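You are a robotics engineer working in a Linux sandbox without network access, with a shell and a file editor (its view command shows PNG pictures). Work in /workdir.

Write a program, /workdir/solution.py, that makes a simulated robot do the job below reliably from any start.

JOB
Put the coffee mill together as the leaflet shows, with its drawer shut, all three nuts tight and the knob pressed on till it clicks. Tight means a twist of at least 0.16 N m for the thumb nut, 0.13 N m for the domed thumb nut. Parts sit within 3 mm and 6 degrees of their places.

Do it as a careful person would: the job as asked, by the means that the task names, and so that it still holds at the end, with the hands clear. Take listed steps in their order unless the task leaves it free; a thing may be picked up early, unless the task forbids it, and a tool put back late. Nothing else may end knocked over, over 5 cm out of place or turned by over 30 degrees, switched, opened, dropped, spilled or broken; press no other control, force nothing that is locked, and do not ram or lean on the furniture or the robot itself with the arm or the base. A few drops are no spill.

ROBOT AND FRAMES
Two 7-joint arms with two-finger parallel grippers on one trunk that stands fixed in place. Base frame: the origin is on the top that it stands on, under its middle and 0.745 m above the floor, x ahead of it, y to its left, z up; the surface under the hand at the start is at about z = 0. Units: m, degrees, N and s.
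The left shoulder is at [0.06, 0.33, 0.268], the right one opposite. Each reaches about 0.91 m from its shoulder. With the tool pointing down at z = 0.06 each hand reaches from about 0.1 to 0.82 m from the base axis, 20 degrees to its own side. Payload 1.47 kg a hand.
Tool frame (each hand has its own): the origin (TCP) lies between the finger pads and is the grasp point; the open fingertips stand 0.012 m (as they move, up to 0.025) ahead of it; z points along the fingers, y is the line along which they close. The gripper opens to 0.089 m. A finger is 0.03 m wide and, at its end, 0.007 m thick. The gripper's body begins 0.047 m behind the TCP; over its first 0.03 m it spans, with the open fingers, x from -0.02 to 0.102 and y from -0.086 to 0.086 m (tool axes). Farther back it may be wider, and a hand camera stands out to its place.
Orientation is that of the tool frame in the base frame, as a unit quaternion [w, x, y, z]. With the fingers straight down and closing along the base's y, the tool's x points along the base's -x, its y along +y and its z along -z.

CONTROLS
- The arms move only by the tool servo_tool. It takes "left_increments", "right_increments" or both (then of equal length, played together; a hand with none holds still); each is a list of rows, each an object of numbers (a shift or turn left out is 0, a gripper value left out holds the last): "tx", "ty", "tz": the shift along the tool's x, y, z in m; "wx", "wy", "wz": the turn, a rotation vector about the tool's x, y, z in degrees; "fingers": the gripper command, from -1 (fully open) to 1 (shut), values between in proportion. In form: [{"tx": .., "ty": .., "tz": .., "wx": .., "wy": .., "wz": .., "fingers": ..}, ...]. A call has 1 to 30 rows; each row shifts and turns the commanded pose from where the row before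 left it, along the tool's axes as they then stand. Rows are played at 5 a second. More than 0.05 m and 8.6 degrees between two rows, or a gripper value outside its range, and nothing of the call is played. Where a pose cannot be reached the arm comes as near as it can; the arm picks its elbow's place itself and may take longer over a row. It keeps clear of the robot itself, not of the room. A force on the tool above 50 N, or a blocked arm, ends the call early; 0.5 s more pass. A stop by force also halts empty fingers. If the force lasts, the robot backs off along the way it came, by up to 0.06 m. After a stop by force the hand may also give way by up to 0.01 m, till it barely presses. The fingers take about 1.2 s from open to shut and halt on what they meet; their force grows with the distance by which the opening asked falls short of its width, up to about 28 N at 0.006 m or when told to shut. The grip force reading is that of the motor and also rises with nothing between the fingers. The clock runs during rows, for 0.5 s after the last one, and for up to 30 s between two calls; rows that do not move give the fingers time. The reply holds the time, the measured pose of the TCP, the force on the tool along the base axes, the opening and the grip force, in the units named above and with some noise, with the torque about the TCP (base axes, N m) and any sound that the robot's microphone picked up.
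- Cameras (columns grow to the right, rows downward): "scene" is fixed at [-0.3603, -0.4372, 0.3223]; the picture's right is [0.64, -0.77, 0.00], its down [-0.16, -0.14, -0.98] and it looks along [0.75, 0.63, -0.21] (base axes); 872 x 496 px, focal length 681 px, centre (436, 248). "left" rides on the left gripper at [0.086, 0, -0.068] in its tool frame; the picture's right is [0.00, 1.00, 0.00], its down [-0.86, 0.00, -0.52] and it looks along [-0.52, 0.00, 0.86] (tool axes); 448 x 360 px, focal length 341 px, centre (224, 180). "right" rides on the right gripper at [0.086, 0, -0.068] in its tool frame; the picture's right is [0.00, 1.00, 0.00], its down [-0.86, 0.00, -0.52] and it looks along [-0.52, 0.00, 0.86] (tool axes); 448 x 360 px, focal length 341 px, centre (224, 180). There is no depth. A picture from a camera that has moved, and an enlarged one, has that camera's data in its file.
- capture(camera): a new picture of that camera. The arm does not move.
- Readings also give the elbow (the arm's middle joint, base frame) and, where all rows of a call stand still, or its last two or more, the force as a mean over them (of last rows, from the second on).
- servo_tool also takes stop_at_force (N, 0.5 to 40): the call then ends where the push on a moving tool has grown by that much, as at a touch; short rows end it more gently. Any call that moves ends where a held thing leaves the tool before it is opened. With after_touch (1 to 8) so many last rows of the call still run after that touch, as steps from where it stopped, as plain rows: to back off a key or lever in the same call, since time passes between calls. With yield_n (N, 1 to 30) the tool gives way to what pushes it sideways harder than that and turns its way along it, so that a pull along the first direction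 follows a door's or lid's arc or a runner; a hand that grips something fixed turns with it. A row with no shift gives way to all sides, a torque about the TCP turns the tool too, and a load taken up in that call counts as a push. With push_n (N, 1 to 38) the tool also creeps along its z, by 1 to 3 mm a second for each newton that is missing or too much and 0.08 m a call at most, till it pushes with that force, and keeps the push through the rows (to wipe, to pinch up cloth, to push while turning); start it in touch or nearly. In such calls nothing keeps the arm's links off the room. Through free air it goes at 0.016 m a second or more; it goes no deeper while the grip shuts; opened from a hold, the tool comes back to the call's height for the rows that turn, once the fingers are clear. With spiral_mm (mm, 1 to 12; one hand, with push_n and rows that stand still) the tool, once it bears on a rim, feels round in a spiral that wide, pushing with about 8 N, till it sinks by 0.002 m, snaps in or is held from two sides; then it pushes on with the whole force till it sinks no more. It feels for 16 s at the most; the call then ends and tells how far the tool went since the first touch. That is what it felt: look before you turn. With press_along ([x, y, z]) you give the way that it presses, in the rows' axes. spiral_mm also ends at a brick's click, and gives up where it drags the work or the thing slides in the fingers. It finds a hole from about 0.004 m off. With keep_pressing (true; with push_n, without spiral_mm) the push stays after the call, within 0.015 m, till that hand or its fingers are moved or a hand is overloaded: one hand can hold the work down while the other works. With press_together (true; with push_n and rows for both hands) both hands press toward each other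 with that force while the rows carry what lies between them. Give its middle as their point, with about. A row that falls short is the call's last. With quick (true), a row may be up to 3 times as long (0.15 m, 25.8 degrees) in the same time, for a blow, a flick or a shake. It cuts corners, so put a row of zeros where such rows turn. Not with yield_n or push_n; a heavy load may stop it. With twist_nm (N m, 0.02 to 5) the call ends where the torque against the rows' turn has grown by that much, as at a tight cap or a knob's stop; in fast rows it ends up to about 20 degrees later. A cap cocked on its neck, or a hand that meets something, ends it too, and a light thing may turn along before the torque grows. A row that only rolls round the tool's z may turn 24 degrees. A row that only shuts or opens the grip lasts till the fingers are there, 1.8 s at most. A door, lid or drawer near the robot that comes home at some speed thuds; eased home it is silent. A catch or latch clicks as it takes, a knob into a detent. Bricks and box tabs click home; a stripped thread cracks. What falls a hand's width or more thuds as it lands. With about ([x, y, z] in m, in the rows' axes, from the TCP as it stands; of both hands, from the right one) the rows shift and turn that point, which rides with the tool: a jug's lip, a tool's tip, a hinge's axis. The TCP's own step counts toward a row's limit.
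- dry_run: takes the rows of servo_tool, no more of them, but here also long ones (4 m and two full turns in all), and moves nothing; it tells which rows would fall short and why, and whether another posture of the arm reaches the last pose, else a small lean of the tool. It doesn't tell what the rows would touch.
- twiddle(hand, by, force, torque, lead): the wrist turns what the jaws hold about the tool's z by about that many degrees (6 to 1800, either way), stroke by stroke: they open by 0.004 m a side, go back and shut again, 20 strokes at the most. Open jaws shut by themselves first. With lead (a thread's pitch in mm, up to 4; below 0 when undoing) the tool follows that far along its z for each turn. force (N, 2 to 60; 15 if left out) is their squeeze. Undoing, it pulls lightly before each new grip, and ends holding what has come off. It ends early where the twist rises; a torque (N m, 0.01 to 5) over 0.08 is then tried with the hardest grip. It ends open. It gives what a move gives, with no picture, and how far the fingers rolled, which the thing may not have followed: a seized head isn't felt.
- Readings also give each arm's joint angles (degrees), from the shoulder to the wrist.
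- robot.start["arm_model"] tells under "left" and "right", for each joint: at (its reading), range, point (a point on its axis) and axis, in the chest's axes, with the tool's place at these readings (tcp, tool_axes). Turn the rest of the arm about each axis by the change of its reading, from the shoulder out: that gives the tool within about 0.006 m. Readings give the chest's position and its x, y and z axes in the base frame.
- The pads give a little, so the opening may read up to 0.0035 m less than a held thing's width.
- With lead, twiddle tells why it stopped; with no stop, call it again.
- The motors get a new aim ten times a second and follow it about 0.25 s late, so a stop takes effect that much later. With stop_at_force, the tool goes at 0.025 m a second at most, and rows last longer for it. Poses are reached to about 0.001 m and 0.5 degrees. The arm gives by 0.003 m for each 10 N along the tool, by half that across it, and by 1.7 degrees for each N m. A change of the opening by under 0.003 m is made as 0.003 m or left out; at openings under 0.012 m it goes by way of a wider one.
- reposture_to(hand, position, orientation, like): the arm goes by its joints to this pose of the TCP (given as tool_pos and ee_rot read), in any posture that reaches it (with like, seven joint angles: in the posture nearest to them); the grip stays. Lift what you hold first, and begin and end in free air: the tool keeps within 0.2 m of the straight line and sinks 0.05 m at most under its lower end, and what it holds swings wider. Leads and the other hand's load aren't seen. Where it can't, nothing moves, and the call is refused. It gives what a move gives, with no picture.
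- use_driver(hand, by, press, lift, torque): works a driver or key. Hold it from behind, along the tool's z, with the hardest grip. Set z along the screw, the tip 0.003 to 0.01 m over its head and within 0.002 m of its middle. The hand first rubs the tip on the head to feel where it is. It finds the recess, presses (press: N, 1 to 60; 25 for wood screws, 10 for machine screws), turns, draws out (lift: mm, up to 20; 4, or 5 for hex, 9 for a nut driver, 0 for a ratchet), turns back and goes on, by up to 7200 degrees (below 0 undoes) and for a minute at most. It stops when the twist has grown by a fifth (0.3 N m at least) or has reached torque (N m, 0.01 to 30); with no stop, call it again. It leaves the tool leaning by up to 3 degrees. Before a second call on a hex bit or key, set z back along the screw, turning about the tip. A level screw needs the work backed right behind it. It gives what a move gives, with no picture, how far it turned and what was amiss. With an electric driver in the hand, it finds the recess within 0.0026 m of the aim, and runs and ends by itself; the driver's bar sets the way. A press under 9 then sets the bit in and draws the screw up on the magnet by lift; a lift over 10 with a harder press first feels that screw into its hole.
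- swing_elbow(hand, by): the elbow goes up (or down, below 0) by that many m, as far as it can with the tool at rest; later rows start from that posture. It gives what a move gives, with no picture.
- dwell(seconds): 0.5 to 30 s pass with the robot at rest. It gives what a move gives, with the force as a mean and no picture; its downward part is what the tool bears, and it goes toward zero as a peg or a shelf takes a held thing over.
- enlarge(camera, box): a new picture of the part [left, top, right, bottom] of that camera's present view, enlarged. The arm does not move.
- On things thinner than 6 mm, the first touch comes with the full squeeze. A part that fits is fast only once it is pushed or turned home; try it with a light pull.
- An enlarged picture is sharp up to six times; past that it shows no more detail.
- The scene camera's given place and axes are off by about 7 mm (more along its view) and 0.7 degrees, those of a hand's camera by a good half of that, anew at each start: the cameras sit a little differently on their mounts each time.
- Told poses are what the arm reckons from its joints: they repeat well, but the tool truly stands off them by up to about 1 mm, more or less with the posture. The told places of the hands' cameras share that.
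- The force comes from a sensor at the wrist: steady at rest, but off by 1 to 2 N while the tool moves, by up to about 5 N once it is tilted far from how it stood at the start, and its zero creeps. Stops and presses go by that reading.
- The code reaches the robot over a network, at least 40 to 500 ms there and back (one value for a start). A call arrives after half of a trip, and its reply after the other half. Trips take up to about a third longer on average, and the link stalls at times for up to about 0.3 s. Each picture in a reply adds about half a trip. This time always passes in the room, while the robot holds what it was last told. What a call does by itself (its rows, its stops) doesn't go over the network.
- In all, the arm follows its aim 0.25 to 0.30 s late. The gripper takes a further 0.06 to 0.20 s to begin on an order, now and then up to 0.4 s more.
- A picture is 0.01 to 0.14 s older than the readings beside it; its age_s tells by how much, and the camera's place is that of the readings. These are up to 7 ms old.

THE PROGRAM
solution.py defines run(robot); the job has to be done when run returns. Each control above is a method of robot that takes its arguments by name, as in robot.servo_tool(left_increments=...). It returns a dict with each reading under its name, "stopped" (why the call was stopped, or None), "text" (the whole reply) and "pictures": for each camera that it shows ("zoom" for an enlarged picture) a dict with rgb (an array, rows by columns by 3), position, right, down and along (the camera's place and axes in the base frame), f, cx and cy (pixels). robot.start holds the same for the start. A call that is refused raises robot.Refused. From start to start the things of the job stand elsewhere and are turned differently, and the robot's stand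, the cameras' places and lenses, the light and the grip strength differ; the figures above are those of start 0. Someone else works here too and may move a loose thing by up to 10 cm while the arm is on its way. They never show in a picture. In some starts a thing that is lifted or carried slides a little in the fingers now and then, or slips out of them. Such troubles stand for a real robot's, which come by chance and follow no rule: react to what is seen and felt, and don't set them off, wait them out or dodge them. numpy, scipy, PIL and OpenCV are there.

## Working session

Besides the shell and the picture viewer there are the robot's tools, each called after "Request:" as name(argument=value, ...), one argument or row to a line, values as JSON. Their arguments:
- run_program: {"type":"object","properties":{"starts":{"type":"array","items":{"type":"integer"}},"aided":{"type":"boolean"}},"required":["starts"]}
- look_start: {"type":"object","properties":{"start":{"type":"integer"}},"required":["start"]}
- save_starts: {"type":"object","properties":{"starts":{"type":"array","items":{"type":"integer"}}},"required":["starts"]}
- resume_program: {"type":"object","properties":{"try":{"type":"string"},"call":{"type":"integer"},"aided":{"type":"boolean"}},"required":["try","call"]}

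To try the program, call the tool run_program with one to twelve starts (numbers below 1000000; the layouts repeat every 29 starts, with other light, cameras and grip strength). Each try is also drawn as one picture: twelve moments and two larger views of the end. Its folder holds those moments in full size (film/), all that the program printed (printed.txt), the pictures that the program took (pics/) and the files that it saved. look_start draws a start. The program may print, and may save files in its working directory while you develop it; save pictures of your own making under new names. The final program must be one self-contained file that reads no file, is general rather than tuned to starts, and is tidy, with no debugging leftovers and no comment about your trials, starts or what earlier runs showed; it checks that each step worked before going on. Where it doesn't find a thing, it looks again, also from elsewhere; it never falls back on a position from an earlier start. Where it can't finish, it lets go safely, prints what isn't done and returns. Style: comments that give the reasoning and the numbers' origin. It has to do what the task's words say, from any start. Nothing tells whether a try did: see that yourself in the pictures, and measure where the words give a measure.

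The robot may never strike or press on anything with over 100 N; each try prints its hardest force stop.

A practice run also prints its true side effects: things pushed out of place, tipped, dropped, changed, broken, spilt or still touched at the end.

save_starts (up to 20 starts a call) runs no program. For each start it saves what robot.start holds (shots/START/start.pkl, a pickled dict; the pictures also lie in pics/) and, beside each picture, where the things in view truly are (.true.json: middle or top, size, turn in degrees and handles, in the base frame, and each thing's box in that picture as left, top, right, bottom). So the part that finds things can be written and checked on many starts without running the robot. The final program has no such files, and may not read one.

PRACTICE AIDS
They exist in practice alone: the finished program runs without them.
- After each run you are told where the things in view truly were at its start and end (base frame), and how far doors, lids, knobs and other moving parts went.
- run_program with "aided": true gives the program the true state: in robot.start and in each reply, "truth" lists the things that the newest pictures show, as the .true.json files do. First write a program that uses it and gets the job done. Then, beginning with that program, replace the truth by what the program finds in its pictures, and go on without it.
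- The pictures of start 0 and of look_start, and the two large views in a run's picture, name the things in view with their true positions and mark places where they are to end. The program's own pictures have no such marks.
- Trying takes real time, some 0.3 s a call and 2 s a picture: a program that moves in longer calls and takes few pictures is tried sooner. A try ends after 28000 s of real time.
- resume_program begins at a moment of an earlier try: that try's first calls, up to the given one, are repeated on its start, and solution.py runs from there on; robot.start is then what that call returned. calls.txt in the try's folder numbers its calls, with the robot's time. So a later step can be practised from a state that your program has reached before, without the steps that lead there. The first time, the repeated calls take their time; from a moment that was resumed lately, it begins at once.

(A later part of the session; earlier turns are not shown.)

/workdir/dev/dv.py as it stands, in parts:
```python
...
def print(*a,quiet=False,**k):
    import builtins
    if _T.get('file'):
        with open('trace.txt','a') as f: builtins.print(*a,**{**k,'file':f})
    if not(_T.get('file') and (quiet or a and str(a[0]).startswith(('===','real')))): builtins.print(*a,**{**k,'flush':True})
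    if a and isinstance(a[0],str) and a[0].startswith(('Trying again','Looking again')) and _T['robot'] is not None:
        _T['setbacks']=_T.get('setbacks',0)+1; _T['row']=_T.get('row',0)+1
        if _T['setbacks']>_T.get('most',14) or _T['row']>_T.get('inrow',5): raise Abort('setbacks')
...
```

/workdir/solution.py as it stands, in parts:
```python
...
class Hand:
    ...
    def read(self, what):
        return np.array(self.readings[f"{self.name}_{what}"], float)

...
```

Request:
run_program(
  starts=[18857,20316,21767,23220],
  aided=false,
)

```text
start 18857: the program ran to its end; ended at 2440 s after 1383 calls; force stops 0; side effects: none; picture: runs/046_start18857/film.png
truly, at the start (base frame, m): mill case middle [0.34, 0.09, 0.071], turned -90.0 degrees; grounds drawer middle [0.248, 0.364, 0.03], turned 59.0 degrees; burr spindle middle [0.493, 0.181, 0.056], turned 179.0 degrees; burr ring middle [0.366, 0.261, 0.024], turned -124.0 degrees; copper hopper middle [0.425, 0.365, 0.031], turned -90.0 degrees; bridge bar middle [0.38, -0.13, 0.022], turned -90.0 degrees; half lid middle [0.451, -0.068, 0.024], turned -90.0 degrees; half lid middle [0.533, -0.121, 0.014], turned 39.0 degrees; notched wheel middle [0.308, -0.045, 0.016], turned -90.0 degrees; mill crank middle [0.335, -0.127, 0.022], turned 78.0 degrees; thumb nut middle [0.399, -0.015, 0.017], turned -62.0 degrees; thumb nut middle [0.201, -0.135, 0.007], turned -46.0 degrees; crank knob middle [0.248, -0.275, 0.014], turned -143.0 degrees; domed thumb nut middle [0.498, -0.201, 0.01], turned 137.0 degrees; crank board middle [0.35, -0.13, 0.009], turned -90.0 degrees; yellow t-shirt middle [0.443, -0.378, 0.032], its own corners (two of the hem, then the upper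 outer ends) [[0.364, -0.383, 0.001], [0.436, -0.375, 0.001], [0.492, -0.477, 0.001], [0.388, -0.302, 0.001]], the middle of its top edge [0.527, -0.401, 0.005], 20% lying open
truly, at the end (base frame, m): mill case middle [0.34, 0.09, 0.071], turned -90.0 degrees; grounds drawer middle [0.318, 0.089, 0.032], turned -90.0 degrees; burr spindle middle [0.348, 0.09, 0.109], turned -102.0 degrees; burr ring middle [0.348, 0.09, 0.08], turned -127.0 degrees; copper hopper middle [0.348, 0.089, 0.101], turned -71.0 degrees; bridge bar middle [0.348, 0.091, 0.126], turned -90.0 degrees; half lid middle [0.378, 0.089, 0.129], turned -91.0 degrees; half lid middle [0.318, 0.089, 0.129], turned 89.0 degrees; notched wheel middle [0.348, 0.09, 0.136], turned -38.0 degrees; mill crank middle [0.347, 0.052, 0.154], turned -91.0 degrees; thumb nut middle [0.348, 0.145, 0.137], turned -35.0 degrees; thumb nut middle [0.348, 0.035, 0.137], turned -121.0 degrees; crank knob middle [0.346, 0.01, 0.172], turned 76.0 degrees; domed thumb nut middle [0.348, 0.09, 0.165], turned -22.0 degrees; yellow t-shirt middle [0.443, -0.378, 0.032], its own corners (two of the hem, then the upper outer ends) [[0.364, -0.383, 0.001], [0.436, -0.375, 0.001], [0.492, -0.477, 0.001], [0.388, -0.302, 0.001]], the middle of its top edge [0.527, -0.401, 0.005], 20% lying open; red-checked towel middle [0.47, 0.536, 0.026], its own corners [[0.455, 0.516, 0.001], [0.572, 0.499, 0.007], [0.446, 0.493, 0.049], [0.338, 0.504, 0.009]], 16% lying open
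Trying again, as the burr ring isn't where it was.
Trying again, as the half lid doesn't go on.
Trying again, as the half lid doesn't go on.
The mill is put together.

start 20316: the program ran to its end; ended at 2517 s after 1318 calls; force stops 0; side effects: none; picture: runs/046_start20316/film.png
truly, at the start (base frame, m): mill case middle [0.325, -0.011, 0.071], turned -88.0 degrees; grounds drawer middle [0.28, 0.246, 0.03], turned -115.0 degrees; burr spindle middle [0.468, 0.148, 0.066], turned -144.0 degrees; burr ring middle [0.29, 0.145, 0.024], turned -90.0 degrees; copper hopper middle [0.457, 0.282, 0.031], turned -115.0 degrees; bridge bar middle [0.38, -0.23, 0.022], turned -90.0 degrees; half lid middle [0.493, -0.165, 0.022], turned 9.0 degrees; half lid middle [0.498, -0.289, 0.02], turned 97.0 degrees; notched wheel middle [0.392, -0.124, 0.016], turned -170.0 degrees; mill crank middle [0.308, -0.263, 0.022], turned -90.0 degrees; thumb nut middle [0.239, -0.172, 0.017], turned -15.0 degrees; thumb nut middle [0.349, -0.345, 0.017], turned -110.0 degrees; crank knob middle [0.226, -0.399, 0.014], turned 146.0 degrees; domed thumb nut middle [0.199, -0.203, 0.01], turned 98.0 degrees; yellow t-shirt middle [0.443, -0.478, 0.032], its own corners (two of the hem, then the upper outer ends) [[0.364, -0.483, 0.001], [0.436, -0.475, 0.001], [0.492, -0.577, 0.001], [0.388, -0.402, 0.001]], the middle of its top edge [0.527, -0.501, 0.005], 20% lying open; crank board middle [0.35, -0.23, 0.009], turned -90.0 degrees
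truly, at the end (base frame, m): mill case middle [0.325, -0.011, 0.071], turned -88.0 degrees; grounds drawer middle [0.303, -0.012, 0.032], turned -88.0 degrees; burr spindle middle [0.333, -0.011, 0.109], turned -98.0 degrees; burr ring middle [0.333, -0.012, 0.08], turned -84.0 degrees; copper hopper middle [0.333, -0.012, 0.101], turned -162.0 degrees; bridge bar middle [0.333, -0.01, 0.126], turned -88.0 degrees; half lid middle [0.363, -0.011, 0.129], turned -88.0 degrees; half lid middle [0.303, -0.013, 0.129], turned 91.0 degrees; notched wheel middle [0.333, -0.011, 0.136], turned -123.0 degrees; mill crank middle [0.334, -0.049, 0.154], turned -88.0 degrees; thumb nut middle [0.335, -0.066, 0.137], turned -8.0 degrees; thumb nut middle [0.33, 0.044, 0.137], turned -170.0 degrees; crank knob middle [0.336, -0.091, 0.173], turned -76.0 degrees; domed thumb nut middle [0.333, -0.011, 0.165], turned -98.0 degrees; yellow t-shirt middle [0.443, -0.478, 0.032], its own corners (two of the hem, then the upper outer ends) [[0.364, -0.483, 0.001], [0.436, -0.475, 0.001], [0.492, -0.577, 0.001], [0.388, -0.402, 0.001]], the middle of its top edge [0.527, -0.501, 0.005], 20% lying open; red-checked towel middle [0.47, 0.436, 0.026], its own corners [[0.455, 0.416, 0.001], [0.572, 0.399, 0.007], [0.446, 0.393, 0.049], [0.338, 0.404, 0.009]], 16% lying open
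Trying again, as the half lid has slid in the fingers.
Trying again, as the domed nut isn't where it was.
The mill is put together.

start 21767: the program ran to its end; ended at 2992 s after 1666 calls; force stops 0; side effects: none; picture: runs/046_start21767/film.png
truly, at the start (base frame, m): mill case middle [0.284, 0.087, 0.071], turned -85.0 degrees; grounds drawer middle [0.251, 0.401, 0.03], turned -49.0 degrees; burr spindle middle [0.48, 0.243, 0.066], turned 172.0 degrees; burr ring middle [0.373, 0.255, 0.024], turned -139.0 degrees; copper hopper middle [0.457, 0.4, 0.031], turned -85.0 degrees; bridge bar middle [0.38, -0.13, 0.022], turned -90.0 degrees; half lid middle [0.498, -0.012, 0.018], turned -87.0 degrees; half lid middle [0.524, -0.207, 0.015], turned -131.0 degrees; notched wheel middle [0.327, -0.075, 0.016], turned 57.0 degrees; mill crank middle [0.485, -0.116, 0.018], turned 178.0 degrees; thumb nut middle [0.245, -0.04, 0.017], turned -90.0 degrees; thumb nut middle [0.314, -0.153, 0.017], turned -88.0 degrees; crank knob middle [0.31, -0.264, 0.016], turned -39.0 degrees; domed thumb nut middle [0.243, -0.125, 0.02], turned -45.0 degrees; crank board middle [0.35, -0.13, 0.009], turned -90.0 degrees; yellow t-shirt middle [0.443, -0.378, 0.032], its own corners (two of the hem, then the upper outer ends) [[0.364, -0.383, 0.001], [0.436, -0.375, 0.001], [0.492, -0.477, 0.001], [0.388, -0.302, 0.001]], the middle of its top edge [0.527, -0.401, 0.005], 20% lying open
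truly, at the end (base frame, m): mill case middle [0.284, 0.087, 0.071], turned -85.0 degrees; grounds drawer middle [0.263, 0.084, 0.032], turned -85.0 degrees; burr spindle middle [0.292, 0.088, 0.109], turned 84.0 degrees; burr ring middle [0.293, 0.088, 0.08], turned 123.0 degrees; copper hopper middle [0.293, 0.089, 0.101], turned 170.0 degrees; bridge bar middle [0.293, 0.089, 0.126], turned -85.0 degrees; half lid middle [0.322, 0.091, 0.129], turned -86.0 degrees; half lid middle [0.263, 0.086, 0.129], turned 94.0 degrees; notched wheel middle [0.293, 0.088, 0.136], turned 126.0 degrees; mill crank middle [0.295, 0.05, 0.154], turned -86.0 degrees; thumb nut middle [0.297, 0.033, 0.137], turned -50.0 degrees; thumb nut middle [0.287, 0.143, 0.137], turned -171.0 degrees; crank knob middle [0.298, 0.008, 0.172], turned 6.0 degrees; domed thumb nut middle [0.292, 0.088, 0.165], turned 111.0 degrees; yellow t-shirt middle [0.443, -0.378, 0.032], its own corners (two of the hem, then the upper outer ends) [[0.364, -0.383, 0.001], [0.436, -0.375, 0.001], [0.492, -0.477, 0.001], [0.388, -0.302, 0.001]], the middle of its top edge [0.527, -0.401, 0.005], 20% lying open; red-checked towel middle [0.47, 0.536, 0.026], its own corners [[0.455, 0.516, 0.001], [0.572, 0.499, 0.007], [0.446, 0.493, 0.049], [0.338, 0.504, 0.009]], 16% lying open
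Trying again, as the drawer slipped out of the fingers.
Trying again, as the hopper slipped out of the fingers.
Trying again, as the half lid isn't where it was.
Trying again, as the half lid doesn't go on.
Trying again, as the half lid has slid too far in the fingers.
Trying again, as the half lid doesn't go on.
The mill is put together.

start 23220: the program ran to its end; ended at 2657 s after 1410 calls; force stops 0; side effects: none; picture: runs/046_start23220/film.png
truly, at the start (base frame, m): mill case middle [0.331, 0.083, 0.071], turned -89.0 degrees; grounds drawer middle [0.227, 0.405, 0.03], turned 94.0 degrees; burr spindle middle [0.493, 0.215, 0.056], turned 167.0 degrees; burr ring middle [0.358, 0.231, 0.024], turned 60.0 degrees; copper hopper middle [0.425, 0.365, 0.031], turned -90.0 degrees; bridge bar middle [0.38, -0.13, 0.022], turned -90.0 degrees; half lid middle [0.474, -0.003, 0.022], turned 88.0 degrees; half lid middle [0.496, -0.22, 0.021], turned 40.0 degrees; notched wheel middle [0.314, -0.061, 0.016], turned 49.0 degrees; mill crank middle [0.307, -0.236, 0.019], turned 82.0 degrees; thumb nut middle [0.245, -0.04, 0.017], turned -90.0 degrees; thumb nut middle [0.202, -0.12, 0.007], turned 124.0 degrees; crank knob middle [0.258, -0.27, 0.014], turned -97.0 degrees; domed thumb nut middle [0.508, -0.094, 0.01], turned 66.0 degrees; crank board middle [0.35, -0.13, 0.009], turned -90.0 degrees; yellow t-shirt middle [0.443, -0.378, 0.032], its own corners (two of the hem, then the upper outer ends) [[0.364, -0.383, 0.001], [0.436, -0.375, 0.001], [0.492, -0.477, 0.001], [0.388, -0.302, 0.001]], the middle of its top edge [0.527, -0.401, 0.005], 20% lying open
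truly, at the end (base frame, m): mill case middle [0.331, 0.083, 0.071], turned -89.0 degrees; grounds drawer middle [0.309, 0.082, 0.032], turned -89.0 degrees; burr spindle middle [0.339, 0.083, 0.109], turned 81.0 degrees; burr ring middle [0.339, 0.083, 0.08], turned 24.0 degrees; copper hopper middle [0.339, 0.083, 0.101], turned 147.0 degrees; bridge bar middle [0.339, 0.084, 0.126], turned -89.0 degrees; half lid middle [0.309, 0.083, 0.129], turned 92.0 degrees; half lid middle [0.37, 0.083, 0.129], turned -90.0 degrees; notched wheel middle [0.339, 0.083, 0.136], turned 97.0 degrees; mill crank middle [0.34, 0.044, 0.154], turned -88.0 degrees; thumb nut middle [0.34, 0.029, 0.137], turned -24.0 degrees; thumb nut middle [0.338, 0.139, 0.137], turned -118.0 degrees; crank knob middle [0.341, 0.002, 0.172], turned 73.0 degrees; domed thumb nut middle [0.339, 0.082, 0.165], turned -84.0 degrees; yellow t-shirt middle [0.443, -0.378, 0.032], its own corners (two of the hem, then the upper outer ends) [[0.364, -0.383, 0.001], [0.436, -0.375, 0.001], [0.492, -0.477, 0.001], [0.388, -0.302, 0.001]], the middle of its top edge [0.527, -0.401, 0.005], 20% lying open; red-checked towel middle [0.47, 0.536, 0.026], its own corners [[0.455, 0.516, 0.001], [0.572, 0.499, 0.007], [0.446, 0.493, 0.049], [0.338, 0.504, 0.009]], 16% lying open
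Trying again, as the hopper has slid in the fingers.
Trying again, as the half lid slipped out of the fingers.
Trying again, as the half lid has slid in the fingers.
The mill is put together.
```

```bash
cd /workdir && ls runs/046_start18857 && ls dev
```

```text
calls.txt
film
film.png
pics
printed.txt
solution.py
__pycache__
build.py
cfg.json
collect1.py
dv.py
ex.py
ex_reach.py
full.py
lint.py
mock.py
mockall.sh
t70.py
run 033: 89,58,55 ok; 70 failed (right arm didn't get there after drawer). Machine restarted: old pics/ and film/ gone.
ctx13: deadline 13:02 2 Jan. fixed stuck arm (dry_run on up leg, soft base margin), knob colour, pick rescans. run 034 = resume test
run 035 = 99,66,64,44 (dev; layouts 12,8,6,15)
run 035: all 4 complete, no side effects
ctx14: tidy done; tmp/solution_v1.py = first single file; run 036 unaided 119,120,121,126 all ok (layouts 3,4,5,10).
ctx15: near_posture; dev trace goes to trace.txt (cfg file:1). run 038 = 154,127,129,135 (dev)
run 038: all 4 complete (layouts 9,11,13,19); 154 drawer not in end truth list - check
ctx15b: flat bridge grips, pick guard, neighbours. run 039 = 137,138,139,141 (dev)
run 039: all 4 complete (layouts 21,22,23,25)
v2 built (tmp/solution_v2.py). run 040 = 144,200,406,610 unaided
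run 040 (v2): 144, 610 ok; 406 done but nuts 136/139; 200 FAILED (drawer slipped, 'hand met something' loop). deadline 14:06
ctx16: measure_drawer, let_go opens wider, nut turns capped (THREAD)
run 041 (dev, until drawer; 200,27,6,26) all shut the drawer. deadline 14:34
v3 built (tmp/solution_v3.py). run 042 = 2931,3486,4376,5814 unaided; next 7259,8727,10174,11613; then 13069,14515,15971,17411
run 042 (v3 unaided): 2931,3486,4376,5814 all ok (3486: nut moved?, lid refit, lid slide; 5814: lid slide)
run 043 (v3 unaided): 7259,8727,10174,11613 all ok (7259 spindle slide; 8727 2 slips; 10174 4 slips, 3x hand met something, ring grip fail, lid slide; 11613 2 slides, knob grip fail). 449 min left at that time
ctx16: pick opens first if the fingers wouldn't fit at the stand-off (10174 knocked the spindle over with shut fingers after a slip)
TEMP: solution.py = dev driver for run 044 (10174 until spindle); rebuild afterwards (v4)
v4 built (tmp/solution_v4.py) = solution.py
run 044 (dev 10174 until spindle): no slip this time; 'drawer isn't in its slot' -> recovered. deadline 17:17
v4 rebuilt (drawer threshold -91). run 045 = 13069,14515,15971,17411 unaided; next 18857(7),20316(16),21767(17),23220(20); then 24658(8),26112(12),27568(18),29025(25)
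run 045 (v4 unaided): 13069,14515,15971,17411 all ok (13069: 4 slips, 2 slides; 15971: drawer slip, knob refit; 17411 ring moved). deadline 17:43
```

View /workdir/runs/046_start21767/film.png

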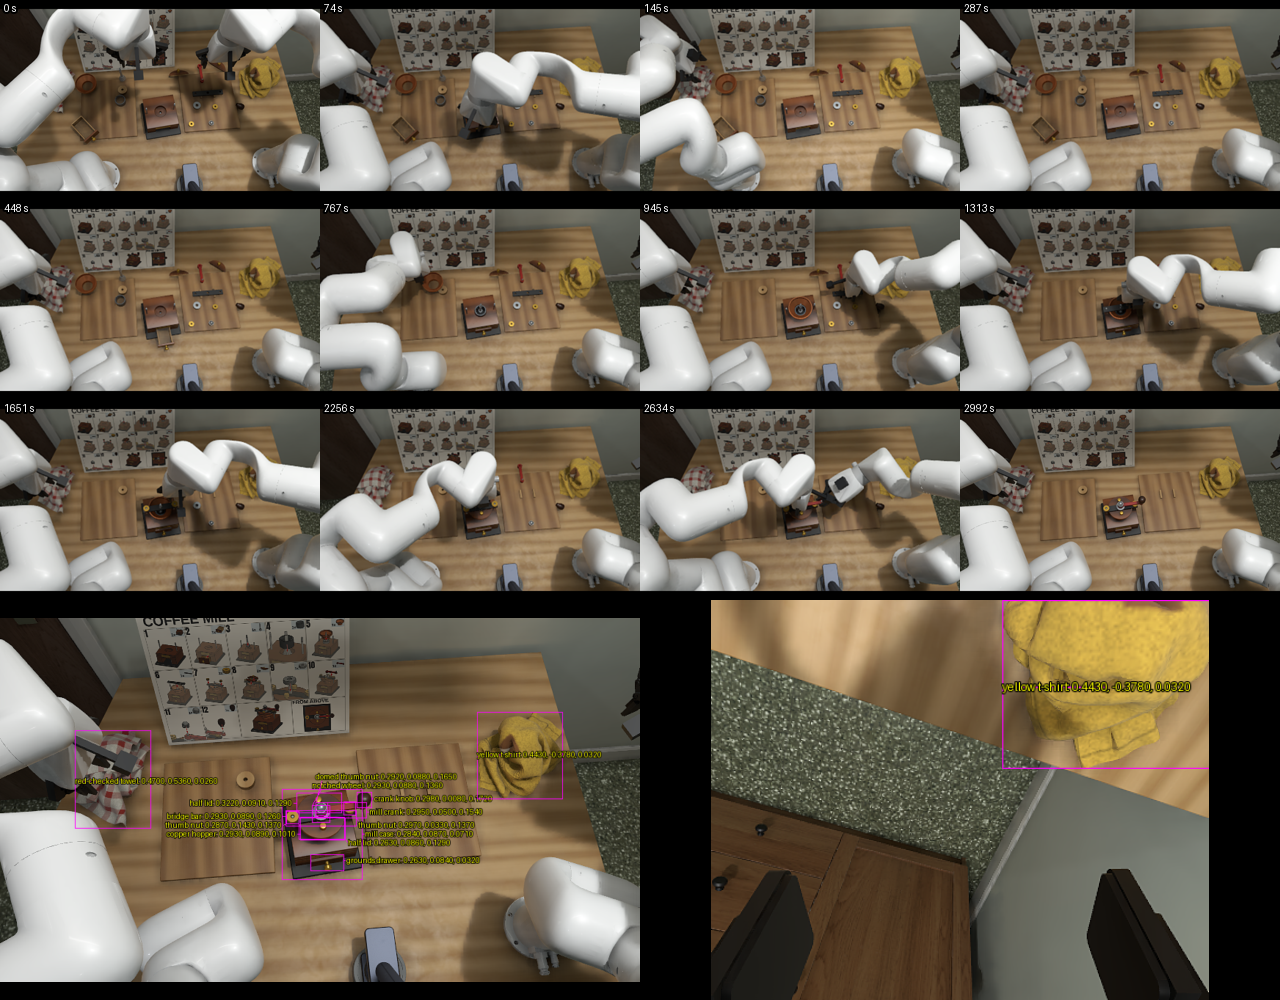

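```bash
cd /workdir
cat > tmp/endcheck.py <<'E'
import numpy as np
# name: x, y, z (mm), turn -- copied from the run replies
R={
18857:dict(case=(340,90,71,-90),drawer=(318,89,32,-90),spindle=(348,90,109,0),ring=(348,90,80,0),hopper=(348,89,101,0),bridge=(348,91,126,-90),lidA=(378,89,129,-91),lidB=(318,89,129,89),wheel=(348,90,136,0),crank=(347,52,154,-91),nutL=(348,145,137,0),nutR=(348,35,137,0),knob=(346,10,172,0),dome=(348,90,165,0)),
20316:dict(case=(325,-11,71,-88),drawer=(303,-12,32,-88),spindle=(333,-11,109,0),ring=(333,-12,80,0),hopper=(333,-12,101,0),bridge=(333,-10,126,-88),lidA=(363,-11,129,-88),lidB=(303,-13,129,91),wheel=(333,-11,136,0),crank=(334,-49,154,-88),nutL=(330,44,137,0),nutR=(335,-66,137,0),knob=(336,-91,173,0),dome=(333,-11,165,0)),
21767:dict(case=(284,87,71,-85),drawer=(263,84,32,-85),spindle=(292,88,109,0),ring=(293,88,80,0),hopper=(293,89,101,0),bridge=(293,89,126,-85),lidA=(322,91,129,-86),lidB=(263,86,129,94),wheel=(293,88,136,0),crank=(295,50,154,-86),nutL=(287,143,137,0),nutR=(297,33,137,0),knob=(298,8,172,0),dome=(292,88,165,0)),
23220:dict(case=(331,83,71,-89),drawer=(309,82,32,-89),spindle=(339,83,109,0),ring=(339,83,80,0),hopper=(339,83,101,0),bridge=(339,84,126,-89),lidA=(370,83,129,-90),lidB=(309,83,129,92),wheel=(339,83,136,0),crank=(340,44,154,-88),nutL=(338,139,137,0),nutR=(340,29,137,0),knob=(341,2,172,0),dome=(339,82,165,0)),
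}
names=list(next(iter(R.values())))[1:]
for n in names:
    out=[]
    for s,d in R.items():
        c=np.array(d['case'][:2],float);a=np.radians(d['case'][3]+90)
        M=np.array([[np.cos(a),np.sin(a)],[-np.sin(a),np.cos(a)]])
        p=M@(np.array(d[n][:2])-c)-[8,0]
        t=((d[n][3]-d['case'][3]+90)%180-90) if d[n][3] else 0
        out.append(f"{p[0]:6.1f}{p[1]:6.1f}{d[n][2]:4d}{t:3d}")
    print(f"{n:8s}"," |".join(out))
E
python3 tmp/endcheck.py
```

```text
drawer    -30.0  -1.0  32  0 | -30.0  -0.2  32  0 | -29.2  -1.2  32  0 | -30.0  -0.6  32  0
spindle     0.0   0.0 109  0 |  -0.0  -0.3 109  0 |   0.1   0.3 109  0 |  -0.0  -0.1 109  0
ring        0.0   0.0  80  0 |  -0.0  -1.3  80  0 |   1.1   0.2  80  0 |  -0.0  -0.1  80  0
hopper      0.0  -1.0 101  0 |  -0.0  -1.3 101  0 |   1.1   1.2 101  0 |  -0.0  -0.1 101  0
bridge      0.0   1.0 126  0 |   0.0   0.7 126  0 |   1.1   1.2 126  0 |   0.0   0.9 126  0
lidA       30.0  -1.0 129 -1 |  30.0  -1.3 129  0 |  30.2   0.7 129 -1 |  31.0  -0.7 129 -1
lidB      -30.0  -1.0 129 -1 | -30.1  -1.2 129 -1 | -29.0   0.8 129 -1 | -30.0   0.4 129  1
wheel       0.0   0.0 136  0 |  -0.0  -0.3 136  0 |   1.1   0.2 136  0 |  -0.0  -0.1 136  0
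crank      -1.0 -38.0 154 -1 |  -0.3 -38.3 154  0 |  -0.3 -37.8 154 -1 |   0.3 -39.2 154  1
nutL        0.0  55.0 137  0 |  -1.1  54.8 137  0 |  -0.1  55.5 137  0 |  -0.0  55.9 137  0
nutR        0.0 -55.0 137  0 |   0.1 -55.3 137  0 |   0.2 -54.9 137  0 |   0.1 -54.1 137  0
knob       -2.0 -80.0 172  0 |   0.2 -80.3 173  0 |  -0.9 -79.9 172  0 |   0.6 -81.2 172  0
dome        0.0   0.0 165  0 |  -0.0  -0.3 165  0 |   0.1   0.3 165  0 |  -0.0  -1.1 165  0
```

Request:
run_program(
  starts=[24658,26112,27568,29025],
  aided=false,
)

```text
start 24658: the program ran to its end; ended at 2023 s after 1345 calls; force stops 0; side effects: none; picture: runs/047_start24658/film.png
truly, at the start (base frame, m): mill case middle [0.271, 0.133, 0.071], turned -92.0 degrees; grounds drawer middle [0.247, 0.38, 0.03], turned -104.0 degrees; burr spindle middle [0.415, 0.233, 0.056], turned 2.0 degrees; burr ring middle [0.329, 0.284, 0.024], turned -102.0 degrees; copper hopper middle [0.407, 0.451, 0.031], turned 180.0 degrees; bridge bar middle [0.33, -0.08, 0.022], turned -90.0 degrees; half lid middle [0.4, -0.018, 0.024], turned -90.0 degrees; half lid middle [0.488, -0.169, 0.014], turned -136.0 degrees; notched wheel middle [0.278, -0.024, 0.016], turned -72.0 degrees; mill crank middle [0.258, -0.113, 0.022], turned -90.0 degrees; thumb nut middle [0.195, 0.01, 0.017], turned -90.0 degrees; thumb nut middle [0.211, -0.062, 0.017], turned 42.0 degrees; crank knob middle [0.133, -0.211, 0.014], turned 14.0 degrees; domed thumb nut middle [0.195, -0.11, 0.02], turned -90.0 degrees; crank board middle [0.3, -0.08, 0.009], turned -90.0 degrees; yellow t-shirt middle [0.393, -0.329, 0.032], its own corners (two of the hem, then the upper outer ends) [[0.314, -0.333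, 0.001], [0.386, -0.325, 0.001], [0.442, -0.427, 0.001], [0.338, -0.252, 0.001]], the middle of its top edge [0.477, -0.351, 0.005], 20% lying open
truly, at the end (base frame, m): mill case middle [0.271, 0.133, 0.071], turned -92.0 degrees; grounds drawer middle [0.25, 0.135, 0.032], turned -92.0 degrees; burr spindle middle [0.279, 0.133, 0.109], turned -12.0 degrees; burr ring middle [0.279, 0.133, 0.08], turned -157.0 degrees; copper hopper middle [0.279, 0.133, 0.101], turned -171.0 degrees; bridge bar middle [0.279, 0.133, 0.126], turned -92.0 degrees; half lid middle [0.25, 0.134, 0.129], turned 89.0 degrees; half lid middle [0.308, 0.132, 0.129], turned -91.0 degrees; notched wheel middle [0.28, 0.133, 0.136], turned -65.0 degrees; mill crank middle [0.278, 0.094, 0.154], turned -92.0 degrees; thumb nut middle [0.281, 0.188, 0.137], turned -153.0 degrees; thumb nut middle [0.278, 0.078, 0.137], turned 102.0 degrees; crank knob middle [0.277, 0.053, 0.172], turned -26.0 degrees; domed thumb nut middle [0.279, 0.133, 0.165], turned 12.0 degrees; yellow t-shirt middle [0.393, -0.329, 0.032], its own corners (two of the hem, then the upper outer ends) [[0.314, -0.333, 0.001], [0.386, -0.325, 0.001], [0.442, -0.427, 0.001], [0.338, -0.252, 0.001]], the middle of its top edge [0.477, -0.351, 0.005], 20% lying open; hopper board middle [0.3, 0.36, 0.013], turned -90.0 degrees
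Trying again, as the drawer isn't where it was.
The mill is put together.

start 26112: the program ran to its end; ended at 2537 s after 1458 calls; force stops 0; side effects: none; picture: runs/047_start26112/film.png
truly, at the start (base frame, m): mill case middle [0.285, 0.193, 0.071], turned -87.0 degrees; grounds drawer middle [0.166, 0.489, 0.03], turned 122.0 degrees; burr spindle middle [0.43, 0.339, 0.066], turned 33.0 degrees; burr ring middle [0.281, 0.409, 0.024], turned -73.0 degrees; copper hopper middle [0.372, 0.443, 0.031], turned -94.0 degrees; bridge bar middle [0.33, -0.03, 0.022], turned -90.0 degrees; half lid middle [0.4, 0.032, 0.024], turned -90.0 degrees; half lid middle [0.476, -0.013, 0.014], turned 100.0 degrees; mill crank middle [0.211, -0.053, 0.022], turned -59.0 degrees; thumb nut middle [0.371, -0.047, 0.017], turned -80.0 degrees; domed thumb nut middle [0.149, -0.056, 0.01], turned 110.0 degrees; crank board middle [0.3, -0.03, 0.009], turned -90.0 degrees; hopper board middle [0.3, 0.41, 0.013], turned -90.0 degrees; mill leaflet middle [0.579, 0.306, 0.133], turned -91.0 degrees; yellow t-shirt middle [0.393, -0.279, 0.032], its own corners (two of the hem, then the upper outer ends) [[0.314, -0.283, 0.001], [0.386, -0.275, 0.001], [0.442, -0.377, 0.001], [0.338, -0.202, 0.001]], the middle of its top edge [0.477, -0.301, 0.005], 20% lying open; red-checked towel middle [0.42, 0.636, 0.026], its own corners [[0.405, 0.616, 0.001], [0.523, 0.599, 0.007], [0.396, 0.593, 0.049], [0.288, 0.604, 0.009]], 16% lying open
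truly, at the end (base frame, m): mill case middle [0.285, 0.193, 0.071], turned -87.0 degrees; grounds drawer middle [0.264, 0.191, 0.032], turned -87.0 degrees; burr spindle middle [0.293, 0.193, 0.109], turned -7.0 degrees; copper hopper middle [0.294, 0.193, 0.101], turned -106.0 degrees; bridge bar middle [0.292, 0.193, 0.126], turned -87.0 degrees; half lid middle [0.323, 0.194, 0.129], turned -88.0 degrees; half lid middle [0.264, 0.192, 0.129], turned 93.0 degrees; notched wheel middle [0.293, 0.193, 0.136], turned -118.0 degrees; mill crank middle [0.295, 0.154, 0.154], turned -87.0 degrees; thumb nut middle [0.296, 0.138, 0.137], turned 81.0 degrees; thumb nut middle [0.291, 0.248, 0.137], turned 72.0 degrees; crank knob middle [0.297, 0.113, 0.172], turned 51.0 degrees; domed thumb nut middle [0.293, 0.192, 0.165], turned -12.0 degrees; hopper board middle [0.3, 0.41, 0.013], turned -90.0 degrees; yellow t-shirt middle [0.393, -0.279, 0.032], its own corners (two of the hem, then the upper outer ends) [[0.314, -0.283, 0.001], [0.386, -0.275, 0.001], [0.442, -0.377, 0.001], [0.338, -0.202, 0.001]], the middle of its top edge [0.477, -0.301, 0.005], 20% lying open; red-checked towel middle [0.42, 0.636, 0.026], its own corners [[0.405, 0.616, 0.001], [0.523, 0.599, 0.007], [0.396, 0.593, 0.049], [0.288, 0.604, 0.009]], 16% lying open
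Trying again, as the half lid has slid in the fingers.
The mill is put together.

start 27568: the program ran to its end; ended at 2142 s after 1473 calls; force stops 0; side effects: none; picture: runs/047_start27568/film.png
truly, at the start (base frame, m): mill case middle [0.282, 0.141, 0.071], turned -85.0 degrees; grounds drawer middle [0.207, 0.442, 0.03], turned 86.0 degrees; burr spindle middle [0.429, 0.308, 0.066], turned 124.0 degrees; burr ring middle [0.269, 0.267, 0.024], turned -74.0 degrees; copper hopper middle [0.4, 0.426, 0.031], turned 130.0 degrees; bridge bar middle [0.33, -0.08, 0.022], turned -90.0 degrees; half lid middle [0.401, -0.018, 0.024], turned -90.0 degrees; half lid middle [0.452, -0.169, 0.02], turned -13.0 degrees; notched wheel middle [0.258, -0.029, 0.016], turned -21.0 degrees; mill crank middle [0.48, -0.074, 0.012], turned -95.0 degrees; thumb nut middle [0.156, -0.021, 0.009], turned -102.0 degrees; thumb nut middle [0.3, -0.195, 0.017], turned -139.0 degrees; crank knob middle [0.098, -0.191, 0.014], turned -171.0 degrees; domed thumb nut middle [0.146, -0.071, 0.01], turned -71.0 degrees; mill leaflet middle [0.578, 0.259, 0.133], turned -90.0 degrees; crank board middle [0.3, -0.08, 0.009], turned -90.0 degrees
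truly, at the end (base frame, m): mill case middle [0.282, 0.141, 0.071], turned -85.0 degrees; grounds drawer middle [0.26, 0.14, 0.032], turned -85.0 degrees; burr spindle middle [0.29, 0.142, 0.109], turned -97.0 degrees; copper hopper middle [0.29, 0.141, 0.101], turned -162.0 degrees; bridge bar middle [0.29, 0.142, 0.126], turned -85.0 degrees; half lid middle [0.32, 0.144, 0.129], turned -85.0 degrees; half lid middle [0.26, 0.138, 0.129], turned 95.0 degrees; notched wheel middle [0.289, 0.142, 0.136], turned -23.0 degrees; mill crank middle [0.292, 0.103, 0.154], turned -87.0 degrees; thumb nut middle [0.294, 0.087, 0.137], turned -80.0 degrees; thumb nut middle [0.285, 0.196, 0.137], turned 117.0 degrees; crank knob middle [0.294, 0.062, 0.172], turned -42.0 degrees; domed thumb nut middle [0.29, 0.141, 0.165], turned 2.0 degrees; yellow t-shirt middle [0.393, -0.328, 0.032], its own corners (two of the hem, then the upper outer ends) [[0.314, -0.333, 0.001], [0.386, -0.325, 0.001], [0.442, -0.427, 0.001], [0.338, -0.252, 0.001]], the middle of its top edge [0.477, -0.351, 0.005], 20% lying open; hopper board middle [0.3, 0.36, 0.013], turned -90.0 degrees; red-checked towel middle [0.42, 0.586, 0.026], its own corners [[0.405, 0.566, 0.001], [0.522, 0.549, 0.007], [0.396, 0.543, 0.049], [0.288, 0.554, 0.009]], 16% lying open
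Trying again, as the drawer doesn't go in.
Trying again, as the hopper has slid in the fingers.
Trying again, as the domed nut slipped out of the fingers.
The mill is put together.

start 29025: the program ran to its end; ended at 2065 s after 1330 calls; force stops 0; side effects: none; picture: runs/047_start29025/film.png
truly, at the start (base frame, m): mill case middle [0.34, 0.09, 0.071], turned -90.0 degrees; grounds drawer middle [0.253, 0.386, 0.03], turned 154.0 degrees; burr spindle middle [0.47, 0.214, 0.066], turned 121.0 degrees; burr ring middle [0.331, 0.228, 0.024], turned 102.0 degrees; copper hopper middle [0.448, 0.315, 0.031], turned -153.0 degrees; bridge bar middle [0.38, -0.13, 0.022], turned -90.0 degrees; half lid middle [0.497, -0.063, 0.02], turned 84.0 degrees; half lid middle [0.538, -0.197, 0.014], turned -73.0 degrees; notched wheel middle [0.31, -0.072, 0.016], turned -134.0 degrees; mill crank middle [0.307, -0.212, 0.022], turned 88.0 degrees; thumb nut middle [0.398, -0.002, 0.012], turned -165.0 degrees; thumb nut middle [0.229, -0.096, 0.017], turned -99.0 degrees; crank knob middle [0.191, -0.168, 0.014], turned -111.0 degrees; domed thumb nut middle [0.318, -0.13, 0.02], turned 158.0 degrees; mill leaflet middle [0.625, 0.215, 0.133], turned -91.0 degrees; hopper board middle [0.35, 0.31, 0.013], turned -90.0 degrees
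truly, at the end (base frame, m): mill case middle [0.34, 0.09, 0.071], turned -90.0 degrees; grounds drawer middle [0.319, 0.089, 0.032], turned -90.0 degrees; burr spindle middle [0.348, 0.09, 0.109], turned -11.0 degrees; burr ring middle [0.348, 0.09, 0.08], turned -165.0 degrees; copper hopper middle [0.348, 0.09, 0.101], turned 72.0 degrees; bridge bar middle [0.348, 0.091, 0.126], turned -90.0 degrees; half lid middle [0.318, 0.089, 0.129], turned 90.0 degrees; half lid middle [0.378, 0.091, 0.129], turned -90.0 degrees; notched wheel middle [0.348, 0.09, 0.136], turned -91.0 degrees; mill crank middle [0.348, 0.052, 0.154], turned -90.0 degrees; thumb nut middle [0.348, 0.145, 0.137], turned -112.0 degrees; thumb nut middle [0.348, 0.035, 0.137], turned 99.0 degrees; crank knob middle [0.348, 0.01, 0.172], turned -36.0 degrees; domed thumb nut middle [0.348, 0.09, 0.165], turned 67.0 degrees; yellow t-shirt middle [0.443, -0.378, 0.032], its own corners (two of the hem, then the upper outer ends) [[0.364, -0.383, 0.001], [0.436, -0.375, 0.001], [0.492, -0.477, 0.001], [0.388, -0.302, 0.001]], the middle of its top edge [0.527, -0.401, 0.005], 20% lying open; red-checked towel middle [0.47, 0.536, 0.026], its own corners [[0.455, 0.516, 0.001], [0.572, 0.499, 0.007], [0.446, 0.493, 0.049], [0.338, 0.504, 0.009]], 16% lying open
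Trying again, as the half lid has slid in the fingers.
The mill is put together.
```

```bash
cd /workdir
cmp solution.py tmp/solution_v4.py && echo same_as_v4
python3 - <<'E'
import re
s=open('tmp/endcheck.py').read()
new='''R={
24658:dict(case=(271,133,71,-92),drawer=(250,135,32,-92),spindle=(279,133,109,0),hopper=(279,133,101,0),bridge=(279,133,126,-92),lidA=(308,132,129,-91),lidB=(250,134,129,89),wheel=(280,133,136,0),crank=(278,94,154,-92),nutL=(281,188,137,0),nutR=(278,78,137,0),knob=(277,53,172,0),dome=(279,133,165,0)),
26112:dict(case=(285,193,71,-87),drawer=(264,191,32,-87),spindle=(293,193,109,0),hopper=(294,193,101,0),bridge=(292,193,126,-87),lidA=(323,194,129,-88),lidB=(264,192,129,93),wheel=(293,193,136,0),crank=(295,154,154,-87),nutL=(291,248,137,0),nutR=(296,138,137,0),knob=(297,113,172,0),dome=(293,192,165,0)),
27568:dict(case=(282,141,71,-85),drawer=(260,140,32,-85),spindle=(290,142,109,0),hopper=(290,141,101,0),bridge=(290,142,126,-85),lidA=(320,144,129,-85),lidB=(260,138,129,95),wheel=(289,142,136,0),crank=(292,103,154,-87),nutL=(285,196,137,0),nutR=(294,87,137,0),knob=(294,62,172,0),dome=(290,141,165,0)),
29025:dict(case=(340,90,71,-90),drawer=(319,89,32,-90),spindle=(348,90,109,0),hopper=(348,90,101,0),bridge=(348,91,126,-90),lidA=(378,91,129,-90),lidB=(318,89,129,90),wheel=(348,90,136,0),crank=(348,52,154,-90),nutL=(348,145,137,0),nutR=(348,35,137,0),knob=(348,10,172,0),dome=(348,90,165,0)),
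}
names'''
exec(re.sub(r'R=\{.*?\n\}\nnames',new,s,flags=re.S))
E
for s in 26112 27568; do echo == $s; ls runs/047_start$s/film; ls runs/047_start$s/pics | wc -l; ls runs/047_start$s/pics | head -6; head -3 runs/047_start$s/calls.txt | cut -c1-200; done
echo; for d in runs/04[567]_*; do echo $d $(grep -c twiddle $d/calls.txt) twiddles; done
```

```text
same_as_v4
drawer    -29.1   1.3  32  0 | -29.1  -0.9  32  0 | -30.0   0.9  32  0 | -29.0  -1.0  32  0
spindle    -0.0   0.3 109  0 |  -0.0  -0.4 109  0 |   0.1   0.3 109  0 |   0.0   0.0 109  0
hopper     -0.0   0.3 101  0 |   1.0  -0.5 101  0 |  -0.0  -0.7 101  0 |   0.0   0.0 101  0
bridge     -0.0   0.3 126  0 |  -1.0  -0.4 126  0 |   0.1   0.3 126  0 |   0.0   1.0 126  0
lidA       29.0   0.3 129  1 |  30.0  -1.0 129 -1 |  30.1  -0.3 129  0 |  30.0   1.0 129  0
lidB      -29.0   0.3 129  1 | -29.0   0.1 129  0 | -30.2  -1.1 129  0 | -30.0  -1.0 129  0
wheel       1.0   0.3 136  0 |  -0.0  -0.4 136  0 |  -0.9   0.4 136  0 |   0.0   0.0 136  0
crank       0.4 -38.7 154  0 |  -0.1 -39.5 154  0 |  -1.3 -38.7 154 -2 |   0.0 -38.0 154  0
nutL        0.1  55.3 137  0 |   0.9  54.6 137  0 |  -0.2  54.5 137  0 |   0.0  55.0 137  0
nutR        0.9 -54.7 137  0 |   0.1 -55.5 137  0 |  -0.8 -54.8 137  0 |   0.0 -55.0 137  0
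knob        0.8 -79.7 172  0 |  -0.2 -80.5 172  0 |  -2.9 -79.7 172  0 |   0.0 -80.0 172  0
dome       -0.0   0.3 165  0 |  -0.1  -1.4 165  0 |  -0.0  -0.7 165  0 |   0.0   0.0 165  0
== 26112
00_0s.png
01_44s.png
02_94s.png
03_213s.png
04_350s.png
05_537s.png
06_740s.png
07_911s.png
08_1192s.png
09_1689s.png
10_2079s.png
11_2537s.png
776
000_left.json
000_left.png
000_right.json
000_right.png
000_scene.json
000_scene.png
1 2.8 s reposture_to
2 4.8 s reposture_to
3 5.0 s capture
== 27568
00_0s.png
01_51s.png
02_109s.png
03_175s.png
04_287s.png
05_450s.png
06_620s.png
07_810s.png
08_1072s.png
09_1430s.png
10_1761s.png
11_2142s.png
762
000_left.json
000_left.png
000_right.json
000_right.png
000_scene.json
000_scene.png
1 2.8 s reposture_to
2 4.9 s reposture_to
3 5.0 s capture

runs/045_start13069 13 twiddles
runs/045_start14515 13 twiddles
runs/045_start15971 13 twiddles
runs/045_start17411 13 twiddles
runs/046_start18857 13 twiddles
runs/046_start20316 13 twiddles
runs/046_start21767 13 twiddles
runs/046_start23220 13 twiddles
runs/047_start24658 13 twiddles
runs/047_start26112 13 twiddles
runs/047_start27568 12 twiddles
runs/047_start29025 13 twiddles
```

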